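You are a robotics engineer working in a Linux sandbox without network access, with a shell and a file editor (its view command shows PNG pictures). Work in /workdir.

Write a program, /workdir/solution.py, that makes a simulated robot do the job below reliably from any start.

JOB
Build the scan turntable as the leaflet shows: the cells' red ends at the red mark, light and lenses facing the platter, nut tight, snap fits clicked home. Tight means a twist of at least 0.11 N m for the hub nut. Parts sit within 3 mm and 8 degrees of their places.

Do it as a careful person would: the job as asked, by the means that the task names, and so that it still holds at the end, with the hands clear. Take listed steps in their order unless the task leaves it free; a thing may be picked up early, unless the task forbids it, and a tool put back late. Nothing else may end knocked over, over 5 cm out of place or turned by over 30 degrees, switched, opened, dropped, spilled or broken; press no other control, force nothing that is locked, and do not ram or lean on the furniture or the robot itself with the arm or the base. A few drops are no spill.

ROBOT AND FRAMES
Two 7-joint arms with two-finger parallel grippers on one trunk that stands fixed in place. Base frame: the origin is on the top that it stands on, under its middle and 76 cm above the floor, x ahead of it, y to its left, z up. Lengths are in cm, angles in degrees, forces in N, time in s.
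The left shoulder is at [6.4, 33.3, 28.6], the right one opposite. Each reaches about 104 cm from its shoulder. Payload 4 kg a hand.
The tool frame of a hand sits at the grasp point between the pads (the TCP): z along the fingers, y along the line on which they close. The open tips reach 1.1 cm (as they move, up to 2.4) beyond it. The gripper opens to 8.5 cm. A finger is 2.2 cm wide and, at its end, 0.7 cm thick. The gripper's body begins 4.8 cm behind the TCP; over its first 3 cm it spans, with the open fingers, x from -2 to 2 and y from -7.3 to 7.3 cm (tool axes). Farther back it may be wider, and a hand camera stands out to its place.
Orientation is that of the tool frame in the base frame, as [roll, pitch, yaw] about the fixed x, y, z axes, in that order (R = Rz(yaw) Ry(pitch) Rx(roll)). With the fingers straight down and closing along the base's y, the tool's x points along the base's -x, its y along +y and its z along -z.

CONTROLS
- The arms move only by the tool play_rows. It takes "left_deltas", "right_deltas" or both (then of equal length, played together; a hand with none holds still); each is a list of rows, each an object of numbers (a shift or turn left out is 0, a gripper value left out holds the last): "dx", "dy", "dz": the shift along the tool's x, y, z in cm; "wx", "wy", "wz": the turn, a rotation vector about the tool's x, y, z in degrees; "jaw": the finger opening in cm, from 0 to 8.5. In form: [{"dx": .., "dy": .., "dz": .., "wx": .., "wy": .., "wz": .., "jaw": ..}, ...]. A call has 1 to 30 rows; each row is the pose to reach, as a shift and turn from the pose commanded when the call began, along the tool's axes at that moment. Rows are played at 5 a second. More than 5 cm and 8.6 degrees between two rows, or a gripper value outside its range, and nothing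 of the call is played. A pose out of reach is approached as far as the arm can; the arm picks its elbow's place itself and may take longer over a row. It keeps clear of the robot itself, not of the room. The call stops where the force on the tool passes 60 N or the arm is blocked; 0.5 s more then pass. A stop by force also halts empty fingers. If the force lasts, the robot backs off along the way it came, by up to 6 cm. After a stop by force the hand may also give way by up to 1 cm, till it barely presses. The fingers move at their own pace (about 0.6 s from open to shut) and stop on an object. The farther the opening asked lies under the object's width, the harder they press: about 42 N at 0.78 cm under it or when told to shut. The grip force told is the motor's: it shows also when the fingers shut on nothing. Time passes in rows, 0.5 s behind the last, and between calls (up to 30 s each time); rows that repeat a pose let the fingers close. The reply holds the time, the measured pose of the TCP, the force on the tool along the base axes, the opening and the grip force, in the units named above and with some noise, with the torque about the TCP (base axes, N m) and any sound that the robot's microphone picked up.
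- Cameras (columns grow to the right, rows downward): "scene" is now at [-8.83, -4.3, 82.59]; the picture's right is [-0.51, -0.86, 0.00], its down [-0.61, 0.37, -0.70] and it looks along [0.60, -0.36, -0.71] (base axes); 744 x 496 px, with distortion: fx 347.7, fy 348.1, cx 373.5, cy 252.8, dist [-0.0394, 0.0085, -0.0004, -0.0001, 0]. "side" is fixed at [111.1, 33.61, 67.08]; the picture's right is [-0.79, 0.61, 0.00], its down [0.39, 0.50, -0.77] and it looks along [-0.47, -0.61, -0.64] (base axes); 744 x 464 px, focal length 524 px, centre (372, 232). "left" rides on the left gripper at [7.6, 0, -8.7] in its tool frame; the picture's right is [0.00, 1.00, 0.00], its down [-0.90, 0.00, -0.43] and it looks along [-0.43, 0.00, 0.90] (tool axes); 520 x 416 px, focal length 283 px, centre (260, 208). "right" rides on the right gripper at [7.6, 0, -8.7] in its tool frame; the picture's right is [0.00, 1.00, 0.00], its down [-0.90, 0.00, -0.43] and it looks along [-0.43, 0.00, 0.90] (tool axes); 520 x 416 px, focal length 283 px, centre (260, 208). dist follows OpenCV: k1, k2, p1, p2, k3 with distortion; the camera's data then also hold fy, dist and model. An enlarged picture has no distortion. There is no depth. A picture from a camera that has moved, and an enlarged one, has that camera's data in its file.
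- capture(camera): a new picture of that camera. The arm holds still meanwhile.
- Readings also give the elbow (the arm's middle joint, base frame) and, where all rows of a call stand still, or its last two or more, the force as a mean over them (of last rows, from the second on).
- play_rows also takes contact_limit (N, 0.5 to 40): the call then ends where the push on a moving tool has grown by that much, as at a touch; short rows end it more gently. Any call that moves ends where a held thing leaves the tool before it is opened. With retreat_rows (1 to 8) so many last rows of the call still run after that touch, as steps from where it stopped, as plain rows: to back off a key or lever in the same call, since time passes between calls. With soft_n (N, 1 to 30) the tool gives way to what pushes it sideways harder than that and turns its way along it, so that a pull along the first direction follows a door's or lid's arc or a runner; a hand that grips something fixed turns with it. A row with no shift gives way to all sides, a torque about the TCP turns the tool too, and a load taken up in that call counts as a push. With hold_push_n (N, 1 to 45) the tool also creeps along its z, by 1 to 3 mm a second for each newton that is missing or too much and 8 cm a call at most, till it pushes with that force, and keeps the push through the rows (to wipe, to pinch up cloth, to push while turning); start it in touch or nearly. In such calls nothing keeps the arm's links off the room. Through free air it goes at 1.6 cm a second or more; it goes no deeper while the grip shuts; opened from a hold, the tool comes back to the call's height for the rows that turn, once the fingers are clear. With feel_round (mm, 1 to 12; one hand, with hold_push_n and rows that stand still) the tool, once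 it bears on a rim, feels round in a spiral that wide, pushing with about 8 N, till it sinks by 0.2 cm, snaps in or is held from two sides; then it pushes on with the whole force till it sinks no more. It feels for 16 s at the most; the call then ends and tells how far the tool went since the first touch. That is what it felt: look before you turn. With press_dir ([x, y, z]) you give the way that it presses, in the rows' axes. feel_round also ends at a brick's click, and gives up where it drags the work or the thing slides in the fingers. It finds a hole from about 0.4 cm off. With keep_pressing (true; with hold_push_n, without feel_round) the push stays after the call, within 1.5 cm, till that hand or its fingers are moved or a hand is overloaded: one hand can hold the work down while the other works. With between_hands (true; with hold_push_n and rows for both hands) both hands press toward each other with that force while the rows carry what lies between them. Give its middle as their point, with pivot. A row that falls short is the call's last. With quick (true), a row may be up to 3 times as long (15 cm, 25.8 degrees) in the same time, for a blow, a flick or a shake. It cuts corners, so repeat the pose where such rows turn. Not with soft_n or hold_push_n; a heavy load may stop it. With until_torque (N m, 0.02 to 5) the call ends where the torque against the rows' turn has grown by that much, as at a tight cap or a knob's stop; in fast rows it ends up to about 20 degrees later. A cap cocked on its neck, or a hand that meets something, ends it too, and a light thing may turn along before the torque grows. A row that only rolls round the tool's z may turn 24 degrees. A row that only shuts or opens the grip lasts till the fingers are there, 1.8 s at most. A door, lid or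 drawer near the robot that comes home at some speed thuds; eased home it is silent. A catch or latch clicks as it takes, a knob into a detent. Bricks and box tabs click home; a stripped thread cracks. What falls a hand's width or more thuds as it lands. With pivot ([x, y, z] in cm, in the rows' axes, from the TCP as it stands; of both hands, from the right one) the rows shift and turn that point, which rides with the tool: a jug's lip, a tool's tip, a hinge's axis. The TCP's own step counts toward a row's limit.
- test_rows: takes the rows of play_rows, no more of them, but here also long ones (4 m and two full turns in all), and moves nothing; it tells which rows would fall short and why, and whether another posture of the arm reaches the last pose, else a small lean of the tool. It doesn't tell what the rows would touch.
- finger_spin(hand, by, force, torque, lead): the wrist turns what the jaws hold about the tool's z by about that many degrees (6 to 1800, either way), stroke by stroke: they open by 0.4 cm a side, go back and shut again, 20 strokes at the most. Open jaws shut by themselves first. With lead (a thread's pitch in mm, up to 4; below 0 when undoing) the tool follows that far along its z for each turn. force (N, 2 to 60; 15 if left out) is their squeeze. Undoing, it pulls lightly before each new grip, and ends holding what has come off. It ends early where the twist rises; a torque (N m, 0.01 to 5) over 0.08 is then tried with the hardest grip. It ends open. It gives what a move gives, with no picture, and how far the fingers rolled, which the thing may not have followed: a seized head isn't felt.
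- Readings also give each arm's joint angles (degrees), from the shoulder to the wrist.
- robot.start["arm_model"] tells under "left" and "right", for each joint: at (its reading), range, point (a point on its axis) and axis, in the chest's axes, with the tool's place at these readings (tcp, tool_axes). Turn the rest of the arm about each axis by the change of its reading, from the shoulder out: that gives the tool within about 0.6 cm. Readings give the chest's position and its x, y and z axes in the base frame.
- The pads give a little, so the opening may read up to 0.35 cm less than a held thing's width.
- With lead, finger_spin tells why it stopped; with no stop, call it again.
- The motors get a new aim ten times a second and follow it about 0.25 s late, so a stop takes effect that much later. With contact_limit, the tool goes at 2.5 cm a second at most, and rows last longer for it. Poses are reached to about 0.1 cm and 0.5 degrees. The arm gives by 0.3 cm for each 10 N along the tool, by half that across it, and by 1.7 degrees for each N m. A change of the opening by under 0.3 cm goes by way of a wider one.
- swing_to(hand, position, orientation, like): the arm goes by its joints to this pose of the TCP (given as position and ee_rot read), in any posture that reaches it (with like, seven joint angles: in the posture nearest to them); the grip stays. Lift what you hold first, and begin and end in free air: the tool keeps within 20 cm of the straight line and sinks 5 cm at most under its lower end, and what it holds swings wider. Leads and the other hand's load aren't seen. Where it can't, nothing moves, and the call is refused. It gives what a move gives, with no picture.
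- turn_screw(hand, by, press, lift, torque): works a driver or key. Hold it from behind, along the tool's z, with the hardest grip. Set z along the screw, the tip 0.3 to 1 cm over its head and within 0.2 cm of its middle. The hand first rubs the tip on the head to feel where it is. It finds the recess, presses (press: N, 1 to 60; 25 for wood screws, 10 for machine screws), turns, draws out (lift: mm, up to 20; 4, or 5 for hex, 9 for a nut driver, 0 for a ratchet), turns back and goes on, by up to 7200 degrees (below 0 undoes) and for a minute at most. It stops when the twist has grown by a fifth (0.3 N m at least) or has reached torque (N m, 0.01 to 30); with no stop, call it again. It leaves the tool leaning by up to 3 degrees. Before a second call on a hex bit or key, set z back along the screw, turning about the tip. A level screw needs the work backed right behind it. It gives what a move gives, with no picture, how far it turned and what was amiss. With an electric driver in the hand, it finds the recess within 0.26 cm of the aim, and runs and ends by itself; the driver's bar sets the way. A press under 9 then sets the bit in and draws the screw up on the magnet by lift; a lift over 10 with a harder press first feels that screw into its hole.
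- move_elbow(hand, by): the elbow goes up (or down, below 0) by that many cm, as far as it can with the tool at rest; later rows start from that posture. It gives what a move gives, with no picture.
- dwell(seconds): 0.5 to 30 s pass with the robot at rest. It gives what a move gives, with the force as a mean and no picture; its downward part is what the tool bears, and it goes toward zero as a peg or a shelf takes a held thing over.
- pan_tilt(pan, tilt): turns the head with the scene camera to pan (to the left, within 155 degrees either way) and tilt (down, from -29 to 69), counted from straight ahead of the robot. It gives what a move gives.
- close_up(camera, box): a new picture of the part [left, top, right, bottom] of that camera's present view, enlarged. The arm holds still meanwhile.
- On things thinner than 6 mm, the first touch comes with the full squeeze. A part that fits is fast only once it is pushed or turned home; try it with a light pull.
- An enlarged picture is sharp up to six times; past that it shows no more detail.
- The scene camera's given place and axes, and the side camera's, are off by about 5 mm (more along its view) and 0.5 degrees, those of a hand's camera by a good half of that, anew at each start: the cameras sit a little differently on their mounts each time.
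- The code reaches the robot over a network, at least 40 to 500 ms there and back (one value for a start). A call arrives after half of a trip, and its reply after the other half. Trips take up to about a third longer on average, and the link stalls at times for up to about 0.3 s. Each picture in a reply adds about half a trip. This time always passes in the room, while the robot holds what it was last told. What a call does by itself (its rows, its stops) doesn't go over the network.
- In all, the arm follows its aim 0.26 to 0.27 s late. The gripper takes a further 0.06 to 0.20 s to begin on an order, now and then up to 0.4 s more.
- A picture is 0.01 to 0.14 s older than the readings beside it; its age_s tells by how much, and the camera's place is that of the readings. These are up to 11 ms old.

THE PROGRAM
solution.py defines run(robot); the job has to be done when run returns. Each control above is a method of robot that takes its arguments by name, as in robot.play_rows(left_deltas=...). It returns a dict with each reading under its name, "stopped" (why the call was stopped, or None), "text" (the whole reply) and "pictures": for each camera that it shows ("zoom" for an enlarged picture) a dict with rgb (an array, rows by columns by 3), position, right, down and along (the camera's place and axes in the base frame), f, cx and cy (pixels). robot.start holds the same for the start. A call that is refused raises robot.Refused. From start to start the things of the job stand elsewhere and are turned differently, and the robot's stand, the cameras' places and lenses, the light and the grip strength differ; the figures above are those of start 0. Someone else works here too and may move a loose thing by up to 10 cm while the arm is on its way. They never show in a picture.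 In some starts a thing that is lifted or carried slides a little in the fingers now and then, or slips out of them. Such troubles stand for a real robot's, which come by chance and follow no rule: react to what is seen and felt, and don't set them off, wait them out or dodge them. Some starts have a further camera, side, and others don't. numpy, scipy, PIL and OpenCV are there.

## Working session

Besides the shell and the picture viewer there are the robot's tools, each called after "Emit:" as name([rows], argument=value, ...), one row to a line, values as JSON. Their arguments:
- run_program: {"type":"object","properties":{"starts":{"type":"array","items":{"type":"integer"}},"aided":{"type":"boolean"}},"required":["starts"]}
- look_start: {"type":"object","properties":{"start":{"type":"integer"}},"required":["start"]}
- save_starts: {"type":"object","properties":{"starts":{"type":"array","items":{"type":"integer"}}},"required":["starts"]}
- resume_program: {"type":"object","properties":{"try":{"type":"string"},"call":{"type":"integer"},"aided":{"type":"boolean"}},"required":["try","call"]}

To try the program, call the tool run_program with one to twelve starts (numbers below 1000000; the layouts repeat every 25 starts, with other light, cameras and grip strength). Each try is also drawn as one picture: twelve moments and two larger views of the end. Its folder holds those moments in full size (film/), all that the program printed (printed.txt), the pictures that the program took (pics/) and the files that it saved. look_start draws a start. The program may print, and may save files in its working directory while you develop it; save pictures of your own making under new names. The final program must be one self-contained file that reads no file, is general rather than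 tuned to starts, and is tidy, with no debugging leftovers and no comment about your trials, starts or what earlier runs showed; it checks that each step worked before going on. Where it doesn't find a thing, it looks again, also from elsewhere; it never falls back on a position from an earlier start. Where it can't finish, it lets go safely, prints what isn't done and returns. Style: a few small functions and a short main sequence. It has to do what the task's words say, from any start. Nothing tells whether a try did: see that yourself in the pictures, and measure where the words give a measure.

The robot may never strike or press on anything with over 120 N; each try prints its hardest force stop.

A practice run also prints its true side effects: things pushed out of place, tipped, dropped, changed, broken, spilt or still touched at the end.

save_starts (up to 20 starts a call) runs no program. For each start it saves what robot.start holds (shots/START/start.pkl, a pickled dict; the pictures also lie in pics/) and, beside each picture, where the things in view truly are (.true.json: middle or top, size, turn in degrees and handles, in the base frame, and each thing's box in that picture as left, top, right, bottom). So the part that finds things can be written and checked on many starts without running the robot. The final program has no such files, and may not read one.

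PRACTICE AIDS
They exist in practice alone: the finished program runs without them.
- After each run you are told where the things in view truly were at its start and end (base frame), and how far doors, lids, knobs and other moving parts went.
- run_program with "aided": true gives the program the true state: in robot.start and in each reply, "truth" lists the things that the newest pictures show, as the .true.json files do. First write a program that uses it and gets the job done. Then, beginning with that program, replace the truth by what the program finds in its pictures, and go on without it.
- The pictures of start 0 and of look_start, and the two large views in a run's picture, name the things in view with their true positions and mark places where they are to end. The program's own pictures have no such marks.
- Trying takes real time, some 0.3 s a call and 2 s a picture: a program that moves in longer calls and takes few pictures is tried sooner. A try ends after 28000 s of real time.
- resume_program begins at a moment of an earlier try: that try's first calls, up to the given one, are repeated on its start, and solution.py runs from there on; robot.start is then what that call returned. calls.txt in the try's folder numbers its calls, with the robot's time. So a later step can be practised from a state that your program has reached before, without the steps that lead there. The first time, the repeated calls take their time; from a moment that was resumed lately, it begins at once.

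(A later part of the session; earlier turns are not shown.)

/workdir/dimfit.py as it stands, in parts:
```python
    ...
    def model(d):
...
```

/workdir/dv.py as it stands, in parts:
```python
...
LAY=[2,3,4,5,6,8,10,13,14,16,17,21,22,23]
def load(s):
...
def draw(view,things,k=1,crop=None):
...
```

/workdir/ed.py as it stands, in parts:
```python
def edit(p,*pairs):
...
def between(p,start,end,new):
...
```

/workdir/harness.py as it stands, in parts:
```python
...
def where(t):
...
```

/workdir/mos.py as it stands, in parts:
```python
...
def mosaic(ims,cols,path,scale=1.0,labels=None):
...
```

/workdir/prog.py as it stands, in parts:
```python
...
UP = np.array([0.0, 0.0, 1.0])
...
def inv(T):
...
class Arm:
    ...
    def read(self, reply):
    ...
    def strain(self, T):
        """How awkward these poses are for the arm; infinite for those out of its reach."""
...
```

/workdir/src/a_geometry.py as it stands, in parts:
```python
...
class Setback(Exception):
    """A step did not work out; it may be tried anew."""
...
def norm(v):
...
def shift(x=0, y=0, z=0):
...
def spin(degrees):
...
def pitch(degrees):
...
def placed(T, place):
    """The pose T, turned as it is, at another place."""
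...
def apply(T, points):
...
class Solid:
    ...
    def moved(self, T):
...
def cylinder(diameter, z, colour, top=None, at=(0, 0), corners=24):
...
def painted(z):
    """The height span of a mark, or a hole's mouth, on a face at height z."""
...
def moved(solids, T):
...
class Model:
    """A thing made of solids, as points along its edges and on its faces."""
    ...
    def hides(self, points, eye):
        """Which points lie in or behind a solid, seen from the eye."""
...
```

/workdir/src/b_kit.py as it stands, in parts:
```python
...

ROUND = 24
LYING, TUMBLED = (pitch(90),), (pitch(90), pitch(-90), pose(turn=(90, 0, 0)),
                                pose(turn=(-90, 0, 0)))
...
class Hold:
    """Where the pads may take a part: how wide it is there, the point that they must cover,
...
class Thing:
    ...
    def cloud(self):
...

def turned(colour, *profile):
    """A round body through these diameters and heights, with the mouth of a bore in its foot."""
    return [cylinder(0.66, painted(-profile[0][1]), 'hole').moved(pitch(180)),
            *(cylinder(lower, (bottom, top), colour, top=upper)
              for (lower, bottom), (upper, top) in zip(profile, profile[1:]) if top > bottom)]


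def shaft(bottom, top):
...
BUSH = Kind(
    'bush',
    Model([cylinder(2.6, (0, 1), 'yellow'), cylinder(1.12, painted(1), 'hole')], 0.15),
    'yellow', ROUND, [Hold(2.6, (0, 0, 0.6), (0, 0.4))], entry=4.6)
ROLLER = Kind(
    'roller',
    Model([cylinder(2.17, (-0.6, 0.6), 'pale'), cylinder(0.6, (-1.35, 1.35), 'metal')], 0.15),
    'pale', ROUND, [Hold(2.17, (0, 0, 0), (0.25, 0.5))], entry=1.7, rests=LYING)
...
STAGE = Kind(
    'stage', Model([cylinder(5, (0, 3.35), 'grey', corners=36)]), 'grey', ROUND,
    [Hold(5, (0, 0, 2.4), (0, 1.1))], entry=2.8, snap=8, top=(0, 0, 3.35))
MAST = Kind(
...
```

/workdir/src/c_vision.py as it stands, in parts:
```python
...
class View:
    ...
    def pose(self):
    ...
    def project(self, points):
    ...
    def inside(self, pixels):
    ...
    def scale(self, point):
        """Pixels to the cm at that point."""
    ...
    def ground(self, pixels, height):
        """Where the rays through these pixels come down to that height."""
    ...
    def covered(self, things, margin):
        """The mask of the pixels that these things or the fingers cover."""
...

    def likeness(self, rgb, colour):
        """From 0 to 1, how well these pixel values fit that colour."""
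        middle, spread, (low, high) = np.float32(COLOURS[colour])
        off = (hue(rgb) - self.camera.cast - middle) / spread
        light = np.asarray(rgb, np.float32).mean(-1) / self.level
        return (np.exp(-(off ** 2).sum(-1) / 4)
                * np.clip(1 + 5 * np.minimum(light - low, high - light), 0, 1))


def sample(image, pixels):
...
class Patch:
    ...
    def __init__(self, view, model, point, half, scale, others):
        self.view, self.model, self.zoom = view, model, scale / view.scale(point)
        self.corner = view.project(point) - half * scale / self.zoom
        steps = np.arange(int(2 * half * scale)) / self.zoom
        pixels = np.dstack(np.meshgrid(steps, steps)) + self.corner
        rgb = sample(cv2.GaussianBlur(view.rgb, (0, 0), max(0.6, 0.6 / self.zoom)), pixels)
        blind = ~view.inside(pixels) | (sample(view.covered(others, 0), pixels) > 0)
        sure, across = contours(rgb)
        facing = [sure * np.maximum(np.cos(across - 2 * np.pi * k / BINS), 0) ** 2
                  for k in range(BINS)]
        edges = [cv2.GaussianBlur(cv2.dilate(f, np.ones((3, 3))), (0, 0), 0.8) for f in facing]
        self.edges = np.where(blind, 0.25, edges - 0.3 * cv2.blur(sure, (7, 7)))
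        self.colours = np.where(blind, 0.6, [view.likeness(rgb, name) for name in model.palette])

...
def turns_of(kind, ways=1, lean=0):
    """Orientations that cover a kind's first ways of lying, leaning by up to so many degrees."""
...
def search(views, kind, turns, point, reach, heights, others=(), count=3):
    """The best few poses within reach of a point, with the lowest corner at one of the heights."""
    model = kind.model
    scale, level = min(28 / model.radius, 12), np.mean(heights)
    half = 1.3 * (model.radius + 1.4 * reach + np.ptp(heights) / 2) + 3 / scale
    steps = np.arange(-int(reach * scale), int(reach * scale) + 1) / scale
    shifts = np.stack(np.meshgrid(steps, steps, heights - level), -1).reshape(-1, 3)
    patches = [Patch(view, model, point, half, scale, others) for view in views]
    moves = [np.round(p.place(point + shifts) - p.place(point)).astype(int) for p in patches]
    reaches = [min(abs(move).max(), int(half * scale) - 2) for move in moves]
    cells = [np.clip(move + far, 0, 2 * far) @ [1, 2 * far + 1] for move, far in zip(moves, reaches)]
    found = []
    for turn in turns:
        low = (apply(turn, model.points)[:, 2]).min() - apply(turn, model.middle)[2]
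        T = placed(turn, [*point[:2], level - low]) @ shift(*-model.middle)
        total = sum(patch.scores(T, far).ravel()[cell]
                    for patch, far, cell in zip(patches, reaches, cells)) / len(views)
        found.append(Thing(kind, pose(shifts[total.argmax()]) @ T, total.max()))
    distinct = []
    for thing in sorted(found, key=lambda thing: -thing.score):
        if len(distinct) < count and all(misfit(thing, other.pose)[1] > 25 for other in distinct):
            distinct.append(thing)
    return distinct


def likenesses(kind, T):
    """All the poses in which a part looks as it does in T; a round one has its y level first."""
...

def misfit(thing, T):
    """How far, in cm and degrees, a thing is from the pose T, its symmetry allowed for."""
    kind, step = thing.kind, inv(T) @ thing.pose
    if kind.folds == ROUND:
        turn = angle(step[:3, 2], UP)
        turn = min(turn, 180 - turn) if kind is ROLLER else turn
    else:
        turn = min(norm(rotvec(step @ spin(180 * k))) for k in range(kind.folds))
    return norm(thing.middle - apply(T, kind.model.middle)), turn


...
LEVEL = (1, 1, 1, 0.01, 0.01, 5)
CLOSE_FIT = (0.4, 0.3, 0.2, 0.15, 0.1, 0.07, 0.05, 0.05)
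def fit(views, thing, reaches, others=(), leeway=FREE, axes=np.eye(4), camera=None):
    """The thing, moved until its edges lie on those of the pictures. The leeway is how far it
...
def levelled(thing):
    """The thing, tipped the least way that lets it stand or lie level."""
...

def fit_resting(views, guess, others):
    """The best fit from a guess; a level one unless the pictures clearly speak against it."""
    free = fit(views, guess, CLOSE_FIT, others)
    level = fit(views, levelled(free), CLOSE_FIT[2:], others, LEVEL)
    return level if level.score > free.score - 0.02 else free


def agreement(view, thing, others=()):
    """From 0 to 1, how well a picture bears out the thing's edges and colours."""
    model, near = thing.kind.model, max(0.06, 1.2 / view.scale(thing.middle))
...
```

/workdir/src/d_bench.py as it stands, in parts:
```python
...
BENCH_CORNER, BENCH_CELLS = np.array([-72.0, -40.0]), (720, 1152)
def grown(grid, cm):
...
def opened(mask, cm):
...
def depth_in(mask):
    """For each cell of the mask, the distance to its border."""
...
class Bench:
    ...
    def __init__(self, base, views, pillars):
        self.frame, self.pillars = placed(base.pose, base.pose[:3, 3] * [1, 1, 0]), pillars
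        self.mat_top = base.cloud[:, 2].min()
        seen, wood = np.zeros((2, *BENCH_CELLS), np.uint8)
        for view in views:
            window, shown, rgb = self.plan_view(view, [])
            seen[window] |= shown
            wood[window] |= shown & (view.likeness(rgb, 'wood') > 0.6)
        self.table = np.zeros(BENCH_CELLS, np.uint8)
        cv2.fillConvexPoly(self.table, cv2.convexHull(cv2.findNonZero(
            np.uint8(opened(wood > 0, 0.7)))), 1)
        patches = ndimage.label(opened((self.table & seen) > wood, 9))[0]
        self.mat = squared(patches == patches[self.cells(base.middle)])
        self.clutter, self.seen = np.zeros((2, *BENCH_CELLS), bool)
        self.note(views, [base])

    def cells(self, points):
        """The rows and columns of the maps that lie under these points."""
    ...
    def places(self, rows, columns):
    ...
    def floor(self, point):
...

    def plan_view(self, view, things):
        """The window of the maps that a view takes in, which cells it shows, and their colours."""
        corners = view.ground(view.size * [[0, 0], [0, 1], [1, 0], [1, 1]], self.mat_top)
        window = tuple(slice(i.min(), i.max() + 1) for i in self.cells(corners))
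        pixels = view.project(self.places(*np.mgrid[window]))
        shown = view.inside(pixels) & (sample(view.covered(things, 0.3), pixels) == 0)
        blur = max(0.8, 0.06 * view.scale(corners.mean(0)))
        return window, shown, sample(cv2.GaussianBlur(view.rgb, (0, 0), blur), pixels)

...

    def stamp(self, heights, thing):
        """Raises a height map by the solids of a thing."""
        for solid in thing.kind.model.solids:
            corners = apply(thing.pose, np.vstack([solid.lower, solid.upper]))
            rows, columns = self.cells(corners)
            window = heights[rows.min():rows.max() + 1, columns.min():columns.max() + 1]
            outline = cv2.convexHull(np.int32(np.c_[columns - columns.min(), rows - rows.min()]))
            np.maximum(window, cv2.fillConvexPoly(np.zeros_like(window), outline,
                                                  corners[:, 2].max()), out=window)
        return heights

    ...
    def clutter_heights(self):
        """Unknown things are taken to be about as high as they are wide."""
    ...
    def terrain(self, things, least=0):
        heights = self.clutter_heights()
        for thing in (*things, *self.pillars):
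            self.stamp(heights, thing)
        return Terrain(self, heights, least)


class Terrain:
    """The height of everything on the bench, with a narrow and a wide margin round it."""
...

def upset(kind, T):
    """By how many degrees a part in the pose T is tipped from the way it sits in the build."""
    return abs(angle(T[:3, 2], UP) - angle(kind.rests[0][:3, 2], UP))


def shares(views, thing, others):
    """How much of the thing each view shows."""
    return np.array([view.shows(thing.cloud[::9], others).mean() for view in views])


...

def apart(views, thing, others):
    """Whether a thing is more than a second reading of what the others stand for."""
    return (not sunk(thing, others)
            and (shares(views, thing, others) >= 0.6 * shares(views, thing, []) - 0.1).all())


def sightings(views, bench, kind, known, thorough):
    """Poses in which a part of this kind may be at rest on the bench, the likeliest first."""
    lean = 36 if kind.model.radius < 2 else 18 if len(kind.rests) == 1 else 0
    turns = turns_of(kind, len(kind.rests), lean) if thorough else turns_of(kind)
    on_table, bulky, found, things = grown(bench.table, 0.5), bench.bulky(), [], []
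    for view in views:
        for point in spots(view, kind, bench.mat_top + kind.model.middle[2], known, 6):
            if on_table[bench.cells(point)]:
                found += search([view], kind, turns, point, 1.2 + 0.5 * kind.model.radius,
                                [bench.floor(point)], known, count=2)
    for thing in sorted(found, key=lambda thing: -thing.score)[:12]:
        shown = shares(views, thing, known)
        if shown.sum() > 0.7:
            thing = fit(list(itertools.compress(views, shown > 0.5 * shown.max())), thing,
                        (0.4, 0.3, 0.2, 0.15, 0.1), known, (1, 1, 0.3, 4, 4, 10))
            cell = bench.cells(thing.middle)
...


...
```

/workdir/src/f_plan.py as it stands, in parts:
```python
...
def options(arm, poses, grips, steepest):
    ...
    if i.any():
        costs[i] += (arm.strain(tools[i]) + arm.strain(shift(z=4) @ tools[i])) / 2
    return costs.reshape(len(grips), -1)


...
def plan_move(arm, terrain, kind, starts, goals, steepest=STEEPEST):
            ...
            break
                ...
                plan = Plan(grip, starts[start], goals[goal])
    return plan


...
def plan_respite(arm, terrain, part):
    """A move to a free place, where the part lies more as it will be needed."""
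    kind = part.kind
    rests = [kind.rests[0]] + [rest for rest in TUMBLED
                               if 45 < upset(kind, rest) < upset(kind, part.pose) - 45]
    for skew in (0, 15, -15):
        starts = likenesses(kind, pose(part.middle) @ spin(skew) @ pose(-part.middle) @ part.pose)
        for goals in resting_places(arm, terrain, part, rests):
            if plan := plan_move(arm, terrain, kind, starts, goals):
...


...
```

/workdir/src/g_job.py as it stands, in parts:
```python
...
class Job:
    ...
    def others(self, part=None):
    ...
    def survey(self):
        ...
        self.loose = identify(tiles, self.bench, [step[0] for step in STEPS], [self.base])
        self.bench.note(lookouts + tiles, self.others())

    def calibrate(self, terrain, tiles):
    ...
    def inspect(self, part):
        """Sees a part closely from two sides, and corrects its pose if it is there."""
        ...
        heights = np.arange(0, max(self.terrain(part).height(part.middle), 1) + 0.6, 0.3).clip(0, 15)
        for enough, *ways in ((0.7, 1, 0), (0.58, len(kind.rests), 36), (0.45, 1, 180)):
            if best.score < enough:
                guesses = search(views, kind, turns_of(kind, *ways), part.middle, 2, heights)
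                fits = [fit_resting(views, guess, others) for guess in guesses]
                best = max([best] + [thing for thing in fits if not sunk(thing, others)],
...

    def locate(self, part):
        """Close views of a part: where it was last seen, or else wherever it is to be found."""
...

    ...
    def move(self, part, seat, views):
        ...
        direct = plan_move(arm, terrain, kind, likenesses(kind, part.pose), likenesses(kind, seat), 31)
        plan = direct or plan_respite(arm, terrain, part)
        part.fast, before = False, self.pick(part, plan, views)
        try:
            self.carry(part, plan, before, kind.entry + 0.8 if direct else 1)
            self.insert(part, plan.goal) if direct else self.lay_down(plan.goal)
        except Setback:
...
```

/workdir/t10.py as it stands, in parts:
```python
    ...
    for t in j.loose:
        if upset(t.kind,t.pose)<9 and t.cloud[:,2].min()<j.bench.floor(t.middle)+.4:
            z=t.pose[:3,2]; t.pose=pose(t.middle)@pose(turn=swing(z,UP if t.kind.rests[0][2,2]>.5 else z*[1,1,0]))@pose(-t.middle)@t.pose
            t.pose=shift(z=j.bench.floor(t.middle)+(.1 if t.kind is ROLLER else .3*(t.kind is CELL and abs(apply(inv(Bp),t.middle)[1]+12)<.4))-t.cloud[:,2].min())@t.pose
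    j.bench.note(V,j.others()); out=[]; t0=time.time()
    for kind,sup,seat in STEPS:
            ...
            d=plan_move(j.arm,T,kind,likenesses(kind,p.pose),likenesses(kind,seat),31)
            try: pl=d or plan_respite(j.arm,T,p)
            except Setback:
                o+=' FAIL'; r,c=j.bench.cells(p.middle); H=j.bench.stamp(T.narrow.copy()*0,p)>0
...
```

View /workdir/pics/f2.png

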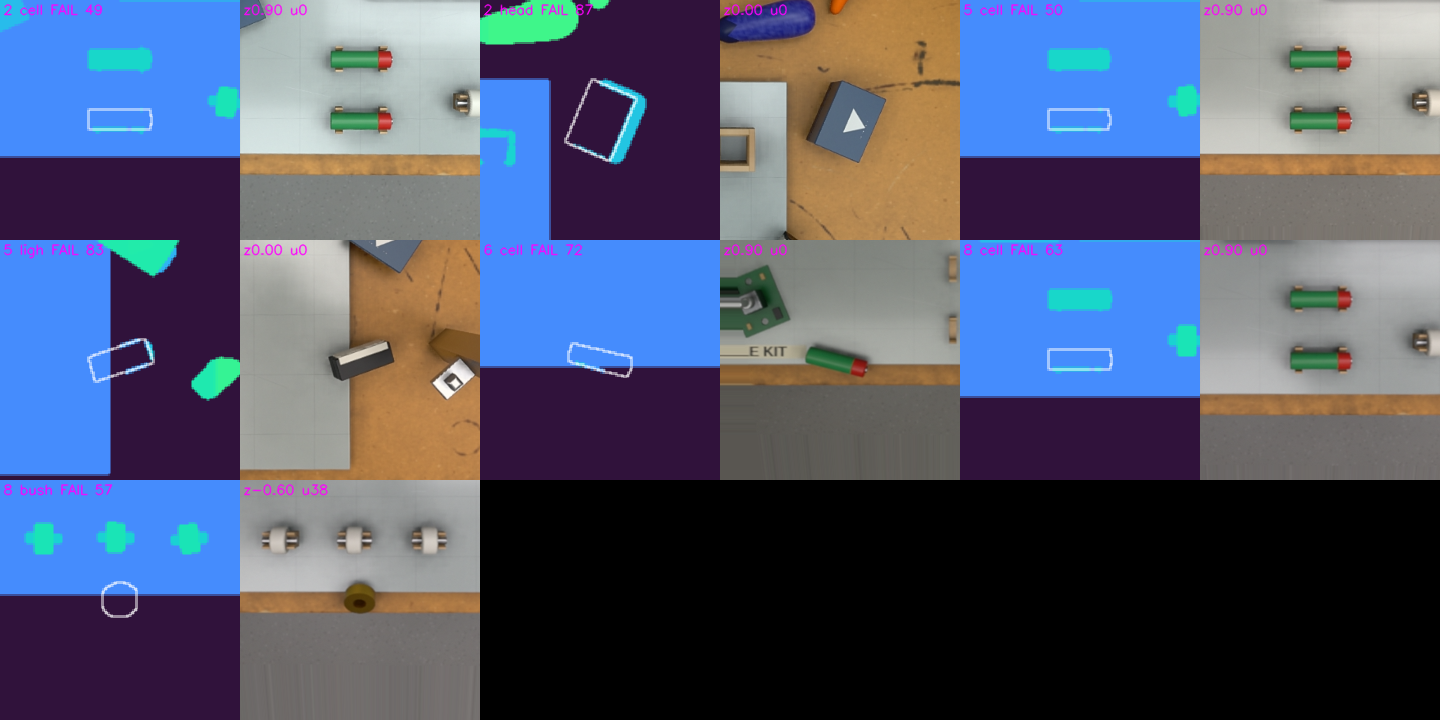

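View /workdir/pics/f13.png

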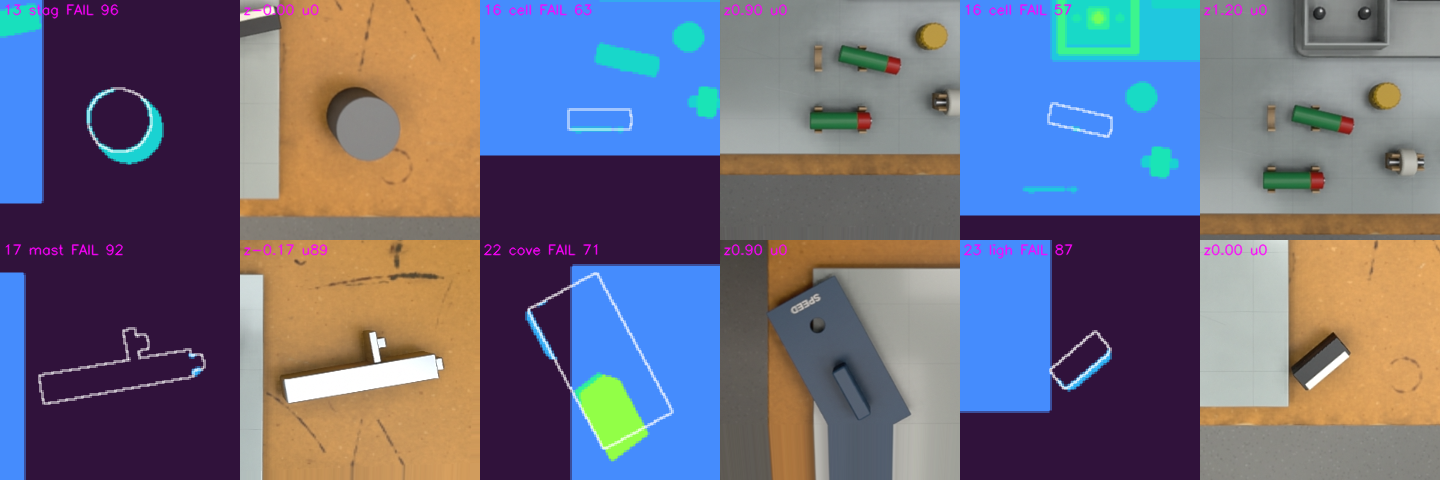

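```bash
cd /workdir; python - <<'E'
from ed import *
between('src/d_bench.py','    def plan_view(self, view, things):','    def stamp(','''    def plan_view(self, view):
        """The window of the maps that a view takes in, the pixels of its cells, their colours."""
        corners = view.ground(view.size * [[0, 0], [0, 1], [1, 0], [1, 1]], self.mat_top)
        window = tuple(slice(i.min(), i.max() + 1) for i in self.cells(corners))
        pixels = view.project(self.places(*np.mgrid[window]))
        blur = max(0.8, 0.06 * view.scale(corners.mean(0)))
        return window, pixels, sample(cv2.GaussianBlur(view.rgb, (0, 0), blur), pixels)

    def note(self, views, things):
        """Maps anew what these views show: clutter stands where none of them shows bare ground."""
        framed, seen, bare = np.zeros((3, *BENCH_CELLS), bool)
        on_mat, on_table = depth_in(~self.mat) < 0.8, depth_in(self.mat) < 0.8
        for view in views:
            window, pixels, rgb = self.plan_view(view)
            shown = view.open_at(pixels, things)
            framed[window] |= view.inside(pixels)
            seen[window] |= shown
            bare[window] |= shown & (on_mat[window] & (view.likeness(rgb, 'mat') > 0.5)
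                                     | on_table[window] & (view.likeness(rgb, 'wood') > 0.5))
        odd = seen & ~bare & (self.table > 0)
        odd = np.where(on_table, opened(odd, 1.2), opened(odd, 0.25))
        taken = functools.reduce(self.stamp, things, np.zeros(BENCH_CELLS, np.float32))
        self.clutter[seen], self.seen = odd[seen], self.seen | seen
        self.clutter[(grown(taken, 0.25) > 0) | (grown(taken, 2) > 0) & framed & ~seen] = False

''')
edit('src/d_bench.py',('''            window, shown, rgb = self.plan_view(view, [])
''','''            window, pixels, rgb = self.plan_view(view)
            shown = view.open_at(pixels, [])
'''),
('''        heights = self.clutter_heights()
        for thing in (*things, *self.pillars):
            self.stamp(heights, thing)
        return Terrain(self, heights, least)
''','''        heights = functools.reduce(self.stamp, (*things, *self.pillars), self.clutter_heights())
        return Terrain(self, heights, least)
'''))
edit('src/c_vision.py',('''    def likeness(self, rgb, colour):''','''    def open_at(self, pixels, things, margin=0.3):
        """Which of these pixels lie in the picture, and not on the fingers or these things."""
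        return self.inside(pixels) & (sample(self.covered(things, margin), pixels) == 0)

    def likeness(self, rgb, colour):'''),
("        blind = ~view.inside(pixels) | (sample(view.covered(others, 0), pixels) > 0)\n","        blind = ~view.open_at(pixels, others, 0)\n"))
edit('src/b_kit.py',("ROUND = 24","ROUND = 48"))
edit('src/g_job.py',("        self.bench.note(lookouts + tiles, self.others())\n","        self.bench.clutter[:] = False\n        self.bench.note(lookouts + tiles, self.others())\n"))
edit('t10.py',("    j.bench.note(V,j.others())","    j.bench.clutter[:]=False; j.bench.note(V,j.others())"),("t.cloud[:,2].min()<j.bench.floor(t.middle)+.4:","t.cloud[:,2].min()<j.bench.floor(t.middle)+.4 and np.ptp(j.bench.floor(t.cloud))==0:"),
("    j.bench.clutter[:]=False;","    for t in j.loose: t.pose=shift(z=max(0,(j.bench.floor(t.cloud)-t.cloud[:,2]).max()-.1))@t.pose\n    j.bench.clutter[:]=False;"))
edit('src/f_plan.py',("arm.strain(shift(z=4) @ tools[i])","arm.strain(shift(z=2) @ tools[i])"),
('''    rests = [kind.rests[0]] + [rest for rest in TUMBLED
                               if 45 < upset(kind, rest) < upset(kind, part.pose) - 45]
    for skew in (0, 15, -15):
        starts = likenesses(kind, pose(part.middle) @ spin(skew) @ pose(-part.middle) @ part.pose)
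''','''    better = [kind.rests[0]] + [rest for rest in TUMBLED
                                if 45 < upset(kind, rest) < upset(kind, part.pose) - 45]
    same = [placed(levelled(part).pose, (0, 0, 0))]
    for skews, rests in itertools.product(((0,), (15, -15), (30, -30)), (better, same)):
        starts = np.vstack([likenesses(kind, pose(part.middle, (0, 0, skew))
                                       @ pose(-part.middle) @ part.pose) for skew in skews])
'''))
E
python build.py; (python t10.py 2 3 4 5 6 8 10 > o1.txt 2>&1 &  python t10.py 13 14 16 17 21 22 23 > o2.txt 2>&1; wait); cat o1.txt o2.txt | sed 's/ [a-z]*(0,0)//g'
```

```text
1675 lines
2 4s knob(14,10) bush(25,10,c10) nut(1,10) stag(10,10) ligh(26,20,c22) head(30,30,c10)
3 4s card(1,0) cell(4,0) cove(20,20,c10) whee(11,10,c10) bush(23,10,c10) stag(12,0) ligh*(28,30,c10)(10,10) head(20,20)
4 3s cove(10,10,c22) moto(17,0) stag(10,10,c12) mast(10,10) ligh*(30,30,c10)(10,10) head(28,20)
5 4s card(1,0) cove*(15,20,c10)(0,0) knob(34,0) stag(10,10) mast*(40,40)(0,0) ligh*(34,40,c12)(10,10) head(18,20)
6 4s card(20,20,c10) cell(8,0,c10) moto(30,30,c22) whee(19,10) nut(21,0) stag(20,20) mast(20,20) ligh(10,10)
8 4s card(29,30,c22) knob(2,0) moto(10,10,c10) whee(23,30,c24) bush(28,10,c10) nut(13,0) mast*(39,50)(0,0) ligh(21,10) head(2,0)
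10 6s cell(4,0) cove(20,20,c10) knob(56,30,c42) bush(0,0,c42) nut(3,10) stag(10,10,c12) mast(20,20,c12) ligh*(40,40,c10)(10,10) head(28,0)
13 6s cell(3,0) cove(31,30,c10) moto(16,10,c10) stag*(50,50)(0,0) ligh*(30,30,c10)(10,10) head*(50,50)(0,0)
14 5s card(1,0) cove(19,20,c10) plat(1,0) stag*(49,60)(0,0) mast*(50,50)(0,0) ligh(20,20,c22)
16 3s card*(20,20,c10)(0,0) moto(10,10,c10) plat(10,10) stag(7,0) ligh(3,10) head(9,0)
17 8s cove(30,30,c10) knob(1,0) whee(3,0) bush(2,0) nut(16,0) stag(20,20) mast*(51,50,c22)*(30,60,c22)(0,0) ligh*(30,30,c10)(10,10) head*(50,50)(0,0)
21 3s card*(22,40,c12)(0,0) knob(1,0) whee(24,10) bush(16,0,c22) ligh(10,10)
22 13s card*(19,20,c42)(0,0) cove FAIL knob(1,0) moto(6,0) whee(13,10,c10) bush(20,0) roll(14,0) mast(20,20,c10) ligh(10,10) head(30,0)
23 5s card(1,0) cove(30,30,c22) knob(1,0) moto(5,0) whee(35,0) bush(21,20,c10) nut(17,0) mast(20,20,c12) ligh*(30,30,c26)(10,10) head(17,20,c12)
```

```bash
cd /workdir; python - <<'E'
from rc import *
ims=[];lab=[]
for s in LAY:
    V,B=load(s); cam=V[2].camera; V=[v for v in V if v.camera is cam]
    Bp,cam.mount,cam.cast,found=pickle.load(open(f'data/found{s}.pkl','rb'))
    for f in found:
        if f[0]=='camera head' or s==22 and f[0]=='cover' or s==8 and f[0]=='mast':
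            t=thing(f); v=min(V[1:],key=lambda v:norm(v.project(t.middle)-[260,208])); ims.append(draw(v,[t],1,170)); lab.append(f'{s} {t.score:.2f} {apply(inv(Bp),t.middle)[:2].round()}')
mosaic(ims,8,'pics/a.png',1,lab)
E
```

```text
(no output)
```

View /workdir/pics/a.png

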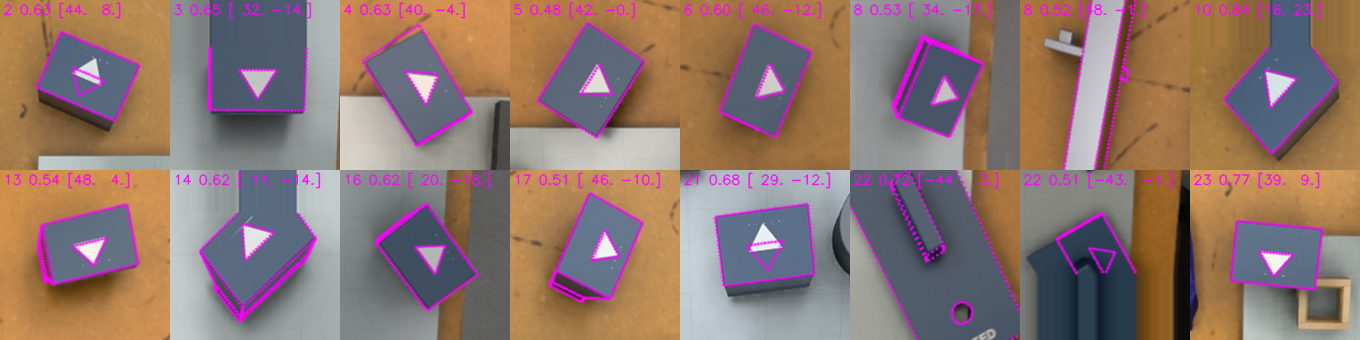

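```bash
cd /workdir; python - <<'E'
from ed import *
between('src/d_bench.py','def apart(','def sightings(','''def apart(views, thing, others):
    """Whether a thing stands clear of the others, and is not just a second reading of one."""
    points, below = thing.cloud[::9], thing.middle - 100 * UP
    stacked = any(other.kind.model.hides(*(apply(inv(other.pose), p) for p in (points, below)))
                  .mean() > 0.35 for other in others)
    return not stacked and (shares(views, thing, others) >= 0.6 * shares(views, thing, []) - 0.1).all()


''')
edit('src/b_kit.py',("""    'stage', Model([cylinder(5, (0, 3.35), 'grey', corners=36)]), 'grey', ROUND,
    [Hold(5,""","""    'stage', Model([cylinder(5, (0, 3.35), 'grey', corners=36), mouth(4.1)]),
    'grey', ROUND, [Hold(5,"""),
('''def turned(colour, *profile):
    """A round body through these diameters and heights, with the mouth of a bore in its foot."""
    return [cylinder(0.66, painted(-profile[0][1]), 'hole').moved(pitch(180)),
            *(cylinder(lower, (bottom, top), colour, top=upper)
              for (lower, bottom), (upper, top) in zip(profile, profile[1:]) if top > bottom)]
''','''def mouth(diameter):
    """The mouth of a bore in a part's foot."""
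    return cylinder(diameter, painted(0), 'hole').moved(pitch(180))


def turned(colour, *profile):
    """A round body through these diameters and heights, bored for a shaft."""
    return [mouth(0.66), *(cylinder(lower, (bottom, top), colour, top=upper)
                           for (lower, bottom), (upper, top) in itertools.pairwise(profile)
                           if top > bottom)]
'''),
("cylinder(1.12, painted(1), 'hole')], 0.15),","cylinder(1.12, painted(1), 'hole'), mouth(1.12)], 0.15),"))
edit('src/c_vision.py',('''        turn = min(turn, 180 - turn) if kind is ROLLER else turn''','''        turn = min(turn, 180 - turn) if kind in REVERSIBLE else turn'''),
('''def misfit(thing, T):''','''def mistakes(thing):
    """The orientations that a thing's own may easily have been taken for."""
    turns = (0,) if thing.kind.folds == ROUND else (0, 90, 180, 270)
    return [thing.pose @ pitch(flip) @ spin(turn) for flip in (0, 180) for turn in turns]


def misfit(thing, T):'''),
("        low = (apply(turn, model.points)[:, 2]).min()","        low = apply(turn, model.points)[:, 2].min()"),
('''def fit_resting(views, guess, others):
    """The best fit from a guess; a level one unless the pictures clearly speak against it."""
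    free = fit(views, guess, CLOSE_FIT, others)
    level = fit(views, levelled(free), CLOSE_FIT[2:], others, LEVEL)
    return level if level.score > free.score - 0.02 else free
''','''def fit_resting(views, guess, others):
    """The best fit from a guess; a level one unless the pictures clearly speak against it."""
    free = fit(views, guess, CLOSE_FIT, others)
    level = fit(views, levelled(free), CLOSE_FIT[2:], others, LEVEL)
    best = level if level.score > free.score - 0.02 else free
    if best.kind is BUSH and upset(BUSH, best.pose) > 90:
        best.pose = best.pose @ shift(z=1) @ pitch(180)
    return best
'''))
s=open('src/d_bench.py').read(); i=s.index('def upset'); j=s.index('def shares'); fn=s[i:j]
open('src/d_bench.py','w').write(s[:i]+s[j:])
edit('src/c_vision.py',('def mistakes(thing):',fn+'def mistakes(thing):'),("kind in REVERSIBLE else turn","kind is ROLLER else turn"))
edit('src/g_job.py',('''        for enough, *ways in ((0.7, 1, 0), (0.58, len(kind.rests), 36), (0.45, 1, 180)):
            if best.score < enough:
                guesses = search(views, kind, turns_of(kind, *ways), part.middle, 2, heights)
''','''        for enough, *ways in ((1, 1, 0), (0.55, len(kind.rests), 36), (0.45, 1, 180)):
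            if best.score < enough:
                turns = [*mistakes(best), *turns_of(kind, *ways)]
                guesses = search(views, kind, turns, part.middle, 2, heights)
'''),
('''        plan = direct or plan_respite(arm, terrain, part)
''','''        plan = direct or plan_respite(arm, terrain, part)
        if not plan:
            self.doubt_neighbours(part)
            raise Setback('there is no way to take hold of it')
'''),
('''    def locate(self, part):''','''    def doubt_neighbours(self, part):
        """Looks again at the parts beside one, and forgets those that are not there."""
        for other in self.others(part)[1:]:
            if norm(other.middle - part.middle) < 10 and not self.inspect(other):
                self.loose.remove(other)

    def locate(self, part):'''))
edit('src/f_plan.py',("""                return plan
    raise Setback('there is no way to take hold of it')""","""                return plan
    return None"""))
edit('t10.py',("            try: pl=d or plan_respite(j.arm,T,p)\n            except Setback:","            pl=d or plan_respite(j.arm,T,p)\n            if not pl:"))
E
python build.py; python t8.py 22 8; python t10.py 22
```

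```text
1701 lines
22 0.66 1+40s 17 [ 0.02 -0.04] head 0.44 []
8 0.65 1+40s 17 [0.01 0.  ] mast 0.52 !2 ligh 0.49 []
22 3s card*(9,10,c12)(0,0) cell(0,0) cell(0,0) cove(5,0) knob(1,0) moto(6,0) whee(13,10,c10) bush(6,0) roll(0,0) roll(0,0) roll(14,0) plat(0,0) nut(0,0) stag(0,0) mast(20,20,c10) ligh(10,10) head(5,0)
```

Emit:
run_program(starts=[10,3,6,17,5], aided=true)

```text
start 10: the program ran to its end; ended at 2334 s after 1613 calls; force stops 0; side effects: none; picture: runs/025_start10/film.png
truly, at the start (base frame, cm): control card middle [31.6, -60.7, 2.6], turned 135.0 degrees; support roller middle [58.0, -39.6, 2.1], turned 45.0 degrees; support roller middle [62.2, -35.4, 2.1], turned 45.0 degrees; support roller middle [66.5, -31.1, 2.1], turned 45.0 degrees; thrust bush middle [47.0, -6.0, 0.5], turned -140.0 degrees; dotted platter middle [70.1, -4.5, 2.0], turned 152.0 degrees; gear motor middle [32.9, -34.1, 2.4], turned 8.0 degrees; drive wheel middle [32.4, -49.1, 1.8], turned 40.0 degrees; battery cell middle [61.0, -42.4, 1.6], turned 62.0 degrees; battery cell middle [49.2, -43.5, 1.9], turned 45.0 degrees; battery cover middle [21.9, -41.9, 2.2], turned -174.0 degrees; speed knob middle [23.9, -61.0, 1.1], turned 129.0 degrees; hub nut middle [74.0, -23.5, 1.9], turned 19.0 degrees; prop stage middle [81.2, -12.7, 2.6], turned -91.0 degrees; camera mast middle [78.4, 4.9, 7.6], turned -126.0 degrees; fill light middle [85.0, 9.9, 1.0], turned 164.0 degrees
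truly, at the end (base frame, cm): control card middle [45.5, -34.9, 4.2], turned -135.0 degrees; support roller middle [54.3, -27.0, 3.3], turned -76.0 degrees; support roller middle [48.5, -21.1, 3.3], turned 164.0 degrees; support roller middle [56.6, -19.0, 3.3], turned 45.0 degrees; thrust bush middle [53.1, -22.3, 3.9], turned -122.0 degrees; dotted platter middle [70.1, -4.5, 2.0], turned 152.0 degrees; gear motor middle [47.6, -27.8, 3.6], turned 44.0 degrees; drive wheel middle [47.6, -27.8, 4.9], turned 72.0 degrees; battery cell middle [40.2, -29.5, 3.1], turned 45.0 degrees; battery cell middle [42.5, -31.8, 3.1], turned 44.0 degrees; battery cover middle [43.0, -32.3, 5.0], turned 45.0 degrees; speed knob middle [45.5, -34.9, 5.6], turned -177.0 degrees; hub nut middle [73.9, -23.5, 1.9], turned 19.0 degrees; prop stage middle [81.1, -12.7, 2.6], turned -91.0 degrees; camera mast middle [78.4, 4.9, 7.6], turned -126.0 degrees; fill light middle [85.0, 9.9, 1.0], turned 164.0 degrees
control card: it does not go into its seat; trying again
control card: it does not go into its seat; trying again
knob: it slipped out of the fingers; trying again
bush: the fingers did not close on it as they should; trying again
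bush: it does not go into its seat; trying again
bush: it does not go into its seat; trying again
roller: it does not go into its seat; trying again
roller: it does not go into its seat; trying again
roller: it does not go into its seat; trying again
platter: there is no way to take hold of it; trying again
platter: there is no way to take hold of it; trying again
platter: there is no way to take hold of it; trying again
platter: there is no way to take hold of it; trying again
platter: there is no way to take hold of it; trying again
platter: there is no way to take hold of it; trying again
platter: there is no way to take hold of it; trying again
platter: there is no way to take hold of it; trying again
platter: there is no way to take hold of it; trying again
platter: there is no way to take hold of it; trying again
platter: there is no way to take hold of it; trying again
platter: there is no way to take hold of it; trying again
Stopped, as the platter could not be fitted. Not fitted: platter, nut, stage, mast, light, camera head.

start 3: the program ran to its end; ended at 824 s after 356 calls; force stops 0; side effects: none; picture: runs/025_start3/film.png
truly, at the start (base frame, cm): control card middle [29.3, -68.8, 2.6], turned -147.0 degrees; support roller middle [54.5, -43.2, 2.1], turned 45.0 degrees; support roller middle [58.7, -38.9, 2.1], turned 45.0 degrees; support roller middle [62.9, -34.7, 2.1], turned 45.0 degrees; thrust bush middle [64.3, -40.6, 1.1], turned 90.0 degrees; dotted platter middle [66.4, -10.1, 2.0], turned 47.0 degrees; gear motor middle [27.7, -61.1, 2.4], turned 12.0 degrees; drive wheel middle [25.7, -35.6, 1.8], turned -49.0 degrees; battery cell middle [58.0, -45.3, 1.6], turned -126.0 degrees; battery cell middle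 [48.7, -46.6, 1.6], turned 70.0 degrees; battery cover middle [21.9, -44.4, 2.2], turned 12.0 degrees; speed knob middle [45.2, -52.8, 1.8], turned 69.0 degrees; hub nut middle [69.8, -22.6, 1.9], turned 45.0 degrees; prop stage middle [77.2, -23.6, 2.6], turned -77.0 degrees; camera mast middle [57.2, 6.0, 6.7], turned 54.0 degrees; fill light middle [82.8, -4.1, 1.9], turned -117.0 degrees
truly, at the end (base frame, cm): control card middle [42.3, -38.5, 4.2], turned -135.0 degrees; support roller middle [54.5, -43.2, 2.1], turned 45.0 degrees; support roller middle [58.7, -38.9, 2.1], turned 45.0 degrees; support roller middle [62.9, -34.7, 2.1], turned 45.0 degrees; thrust bush middle [64.4, -40.6, 1.1], turned 90.0 degrees; dotted platter middle [66.4, -10.1, 2.0], turned 47.0 degrees; gear motor middle [27.7, -61.1, 2.4], turned 12.0 degrees; drive wheel middle [25.7, -35.6, 1.8], turned -49.0 degrees; battery cell middle [39.3, -35.3, 3.1], turned 45.0 degrees; battery cell middle [48.7, -46.6, 1.6], turned 70.0 degrees; battery cover middle [21.9, -44.4, 2.2], turned 12.0 degrees; speed knob middle [45.2, -52.8, 1.8], turned 69.0 degrees; hub nut middle [69.8, -22.6, 1.9], turned 45.0 degrees; prop stage middle [77.2, -23.6, 2.6], turned -77.0 degrees; camera mast middle [57.2, 6.0, 6.7], turned 54.0 degrees; fill light middle [82.8, -4.1, 1.9], turned -117.0 degrees
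control card: there is no way to take hold of it; trying again
cell: there is no way to take hold of it; trying again
cell: there is no way to take hold of it; trying again
cell: there is no way to take hold of it; trying again
cell: there is no way to take hold of it; trying again
cell: there is no way to take hold of it; trying again
cell: there is no way to take hold of it; trying again
cell: there is no way to take hold of it; trying again
cell: there is no way to take hold of it; trying again
cell: there is no way to take hold of it; trying again
cell: there is no way to take hold of it; trying again
cell: there is no way to take hold of it; trying again
cell: there is no way to take hold of it; trying again
Stopped, as the cell could not be fitted. Not fitted: cell, cover, knob, motor, drive wheel, bush, roller, roller, roller, platter, nut, stage, mast, light, camera head.

start 6: the program ran to its end; ended at 1273 s after 471 calls; force stops 0; side effects: none; picture: runs/025_start6/film.png
truly, at the start (base frame, cm): control card middle [79.4, 24.1, 2.6], turned -113.0 degrees; support roller middle [60.8, 43.9, 2.1], turned 135.0 degrees; support roller middle [56.6, 48.1, 2.1], turned 135.0 degrees; support roller middle [52.3, 52.3, 2.1], turned 135.0 degrees; thrust bush middle [35.9, 58.7, 1.4], turned 155.0 degrees; dotted platter middle [25.8, 54.8, 2.0], turned 135.0 degrees; gear motor middle [89.2, 20.9, 2.4], turned -41.0 degrees; drive wheel middle [63.4, 49.2, 1.3], turned -79.0 degrees; battery cell middle [78.0, 32.5, 1.6], turned 121.0 degrees; battery cell middle [63.3, 39.5, 1.6], turned -100.0 degrees; battery cover middle [60.3, 17.9, 2.2], turned -123.0 degrees; speed knob middle [66.9, 10.3, 1.8], turned -24.0 degrees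; hub nut middle [43.5, 61.2, 1.9], turned 135.0 degrees; prop stage middle [22.3, 37.4, 1.7], turned 15.0 degrees; camera mast middle [12.1, 45.9, 6.7], turned 158.0 degrees; fill light middle [30.9, 67.9, 1.9], turned -158.0 degrees
truly, at the end (base frame, cm): control card middle [56.1, 31.7, 4.2], turned -45.0 degrees; support roller middle [40.1, 42.7, 3.3], turned 135.0 degrees; support roller middle [48.1, 40.5, 3.3], turned 15.0 degrees; support roller middle [42.2, 34.7, 3.3], turned 75.0 degrees; thrust bush middle [43.5, 39.2, 3.9], turned 128.0 degrees; dotted platter middle [25.8, 54.8, 2.0], turned 135.0 degrees; gear motor middle [49.0, 33.7, 3.6], turned 134.0 degrees; drive wheel middle [49.0, 33.7, 4.9], turned -111.0 degrees; battery cell middle [50.7, 26.4, 3.1], turned 134.0 degrees; battery cell middle [52.9, 28.6, 3.1], turned 134.0 degrees; battery cover middle [53.5, 29.2, 5.0], turned 135.0 degrees; speed knob middle [56.1, 31.7, 5.6], turned -13.0 degrees; hub nut middle [43.5, 61.2, 1.9], turned 135.0 degrees; prop stage middle [22.3, 37.4, 1.7], turned 15.0 degrees; camera mast middle [12.1, 45.9, 6.7], turned 158.0 degrees; fill light middle [30.9, 67.9, 1.9], turned -158.0 degrees
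cell: it is no longer where it was; trying again
platter: there is no way to take hold of it; trying again
platter: there is no way to take hold of it; trying again
platter: there is no way to take hold of it; trying again
platter: there is no way to take hold of it; trying again
platter: there is no way to take hold of it; trying again
platter: there is no way to take hold of it; trying again
platter: there is no way to take hold of it; trying again
platter: there is no way to take hold of it; trying again
platter: there is no way to take hold of it; trying again
platter: there is no way to take hold of it; trying again
platter: there is no way to take hold of it; trying again
platter: there is no way to take hold of it; trying again
Stopped, as the platter could not be fitted. Not fitted: platter, nut, stage, mast, light, camera head.

start 17: the program ran to its end; ended at 1568 s after 799 calls; force stops 0; side effects: none; picture: runs/025_start17/film.png
truly, at the start (base frame, cm): control card middle [32.5, -33.9, 2.6], turned 161.0 degrees; support roller middle [58.0, -39.6, 2.1], turned 45.0 degrees; support roller middle [62.2, -35.4, 2.1], turned 45.0 degrees; support roller middle [66.5, -31.1, 2.1], turned 45.0 degrees; thrust bush middle [39.9, -21.1, 1.4], turned 167.0 degrees; dotted platter middle [68.9, -4.6, 2.0], turned 45.0 degrees; gear motor middle [38.0, -38.5, 2.4], turned -108.0 degrees; drive wheel middle [61.8, -41.7, 1.8], turned 54.0 degrees; battery cell middle [52.7, -47.1, 1.9], turned 45.0 degrees; battery cell middle [49.2, -43.5, 1.9], turned 45.0 degrees; battery cover middle [24.9, -45.8, 2.2], turned 140.0 degrees; speed knob middle [50.0, -53.1, 1.8], turned -47.0 degrees; hub nut middle [68.9, -24.3, 1.9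], turned -43.0 degrees; prop stage middle [82.1, -14.6, 2.6], turned -111.0 degrees; camera mast middle [84.6, 14.4, 1.0], turned -35.0 degrees; fill light middle [83.7, -6.7, 1.9], turned -109.0 degrees
truly, at the end (base frame, cm): control card middle [45.9, -34.7, 4.2], turned -135.0 degrees; support roller middle [54.6, -26.8, 3.3], turned 105.0 degrees; support roller middle [48.7, -21.0, 3.3], turned -15.0 degrees; support roller middle [56.7, -18.9, 3.3], turned 45.0 degrees; thrust bush middle [53.4, -22.2, 3.9], turned 168.0 degrees; dotted platter middle [68.9, -4.6, 2.0], turned 45.0 degrees; gear motor middle [47.8, -27.7, 3.6], turned -135.0 degrees; drive wheel middle [47.8, -27.7, 4.9], turned 69.0 degrees; battery cell middle [40.4, -29.3, 3.1], turned 45.0 degrees; battery cell middle [42.7, -31.6, 3.1], turned 44.0 degrees; battery cover middle [43.3, -32.2, 5.0], turned 45.0 degrees; speed knob middle [45.9, -34.7, 5.6], turned -31.0 degrees; hub nut middle [68.9, -24.2, 1.9], turned -43.0 degrees; prop stage middle [82.1, -14.6, 2.6], turned -111.0 degrees; camera mast middle [84.6, 14.4, 1.0], turned -35.0 degrees; fill light middle [83.7, -6.6, 1.9], turned -109.0 degrees
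control card: it does not go into its seat; trying again
platter: there is no way to take hold of it; trying again
platter: there is no way to take hold of it; trying again
platter: there is no way to take hold of it; trying again
platter: there is no way to take hold of it; trying again
platter: there is no way to take hold of it; trying again
platter: there is no way to take hold of it; trying again
platter: there is no way to take hold of it; trying again
platter: there is no way to take hold of it; trying again
platter: there is no way to take hold of it; trying again
platter: there is no way to take hold of it; trying again
platter: there is no way to take hold of it; trying again
platter: there is no way to take hold of it; trying again
Stopped, as the platter could not be fitted. Not fitted: platter, nut, stage, mast, light, camera head.

start 5: the program ran to its end; ended at 1265 s after 494 calls; force stops 0; side effects: none; picture: runs/025_start5/film.png
truly, at the start (base frame, cm): control card middle [20.6, -66.3, 2.6], turned -8.0 degrees; support roller middle [54.5, -50.2, 2.1], turned 45.0 degrees; support roller middle [58.7, -46.0, 2.1], turned 45.0 degrees; support roller middle [62.9, -41.8, 2.1], turned 45.0 degrees; thrust bush middle [67.9, -26.4, 1.4], turned -86.0 degrees; dotted platter middle [65.4, -15.2, 2.0], turned 45.0 degrees; gear motor middle [30.5, -50.9, 2.4], turned -42.0 degrees; drive wheel middle [31.6, -74.9, 1.8], turned 131.0 degrees; battery cell middle [49.2, -57.7, 1.9], turned 45.0 degrees; battery cell middle [45.6, -54.1, 1.9], turned 45.0 degrees; battery cover middle [22.9, -42.5, 2.0], turned -159.0 degrees; speed knob middle [37.6, -75.0, 1.3], turned 92.0 degrees; hub nut middle [69.0, -33.4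, 1.9], turned -138.0 degrees; prop stage middle [78.5, -30.3, 2.6], turned 172.0 degrees; camera mast middle [90.6, -6.9, 6.7], turned 86.0 degrees; fill light middle [86.2, -11.5, 1.7], turned -30.0 degrees
truly, at the end (base frame, cm): control card middle [42.2, -45.4, 4.2], turned 45.0 degrees; support roller middle [45.2, -31.6, 3.3], turned 165.0 degrees; support roller middle [51.1, -37.5, 3.3], turned 105.0 degrees; support roller middle [53.3, -29.4, 3.3], turned 45.0 degrees; thrust bush middle [49.8, -32.8, 3.9], turned -93.0 degrees; dotted platter middle [65.4, -15.2, 2.0], turned 45.0 degrees; gear motor middle [44.3, -38.3, 3.6], turned 45.0 degrees; drive wheel middle [44.3, -38.3, 4.9], turned -178.0 degrees; battery cell middle [37.0, -40.0, 3.1], turned 45.0 degrees; battery cell middle [39.2, -42.3, 3.1], turned 45.0 degrees; battery cover middle [39.8, -42.9, 5.0], turned 45.0 degrees; speed knob middle [42.2, -45.4, 5.6], turned 131.0 degrees; hub nut middle [69.0, -33.4, 1.9], turned -138.0 degrees; prop stage middle [78.5, -30.3, 2.6], turned 172.0 degrees; camera mast middle [90.6, -6.9, 6.7], turned 86.0 degrees; fill light middle [86.3, -11.5, 1.7], turned -30.0 degrees
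platter: there is no way to take hold of it; trying again
platter: there is no way to take hold of it; trying again
platter: there is no way to take hold of it; trying again
platter: there is no way to take hold of it; trying again
platter: there is no way to take hold of it; trying again
platter: there is no way to take hold of it; trying again
platter: there is no way to take hold of it; trying again
platter: there is no way to take hold of it; trying again
platter: there is no way to take hold of it; trying again
platter: there is no way to take hold of it; trying again
platter: there is no way to take hold of it; trying again
platter: there is no way to take hold of it; trying again
Stopped, as the platter could not be fitted. Not fitted: platter, nut, stage, mast, light, camera head.
```

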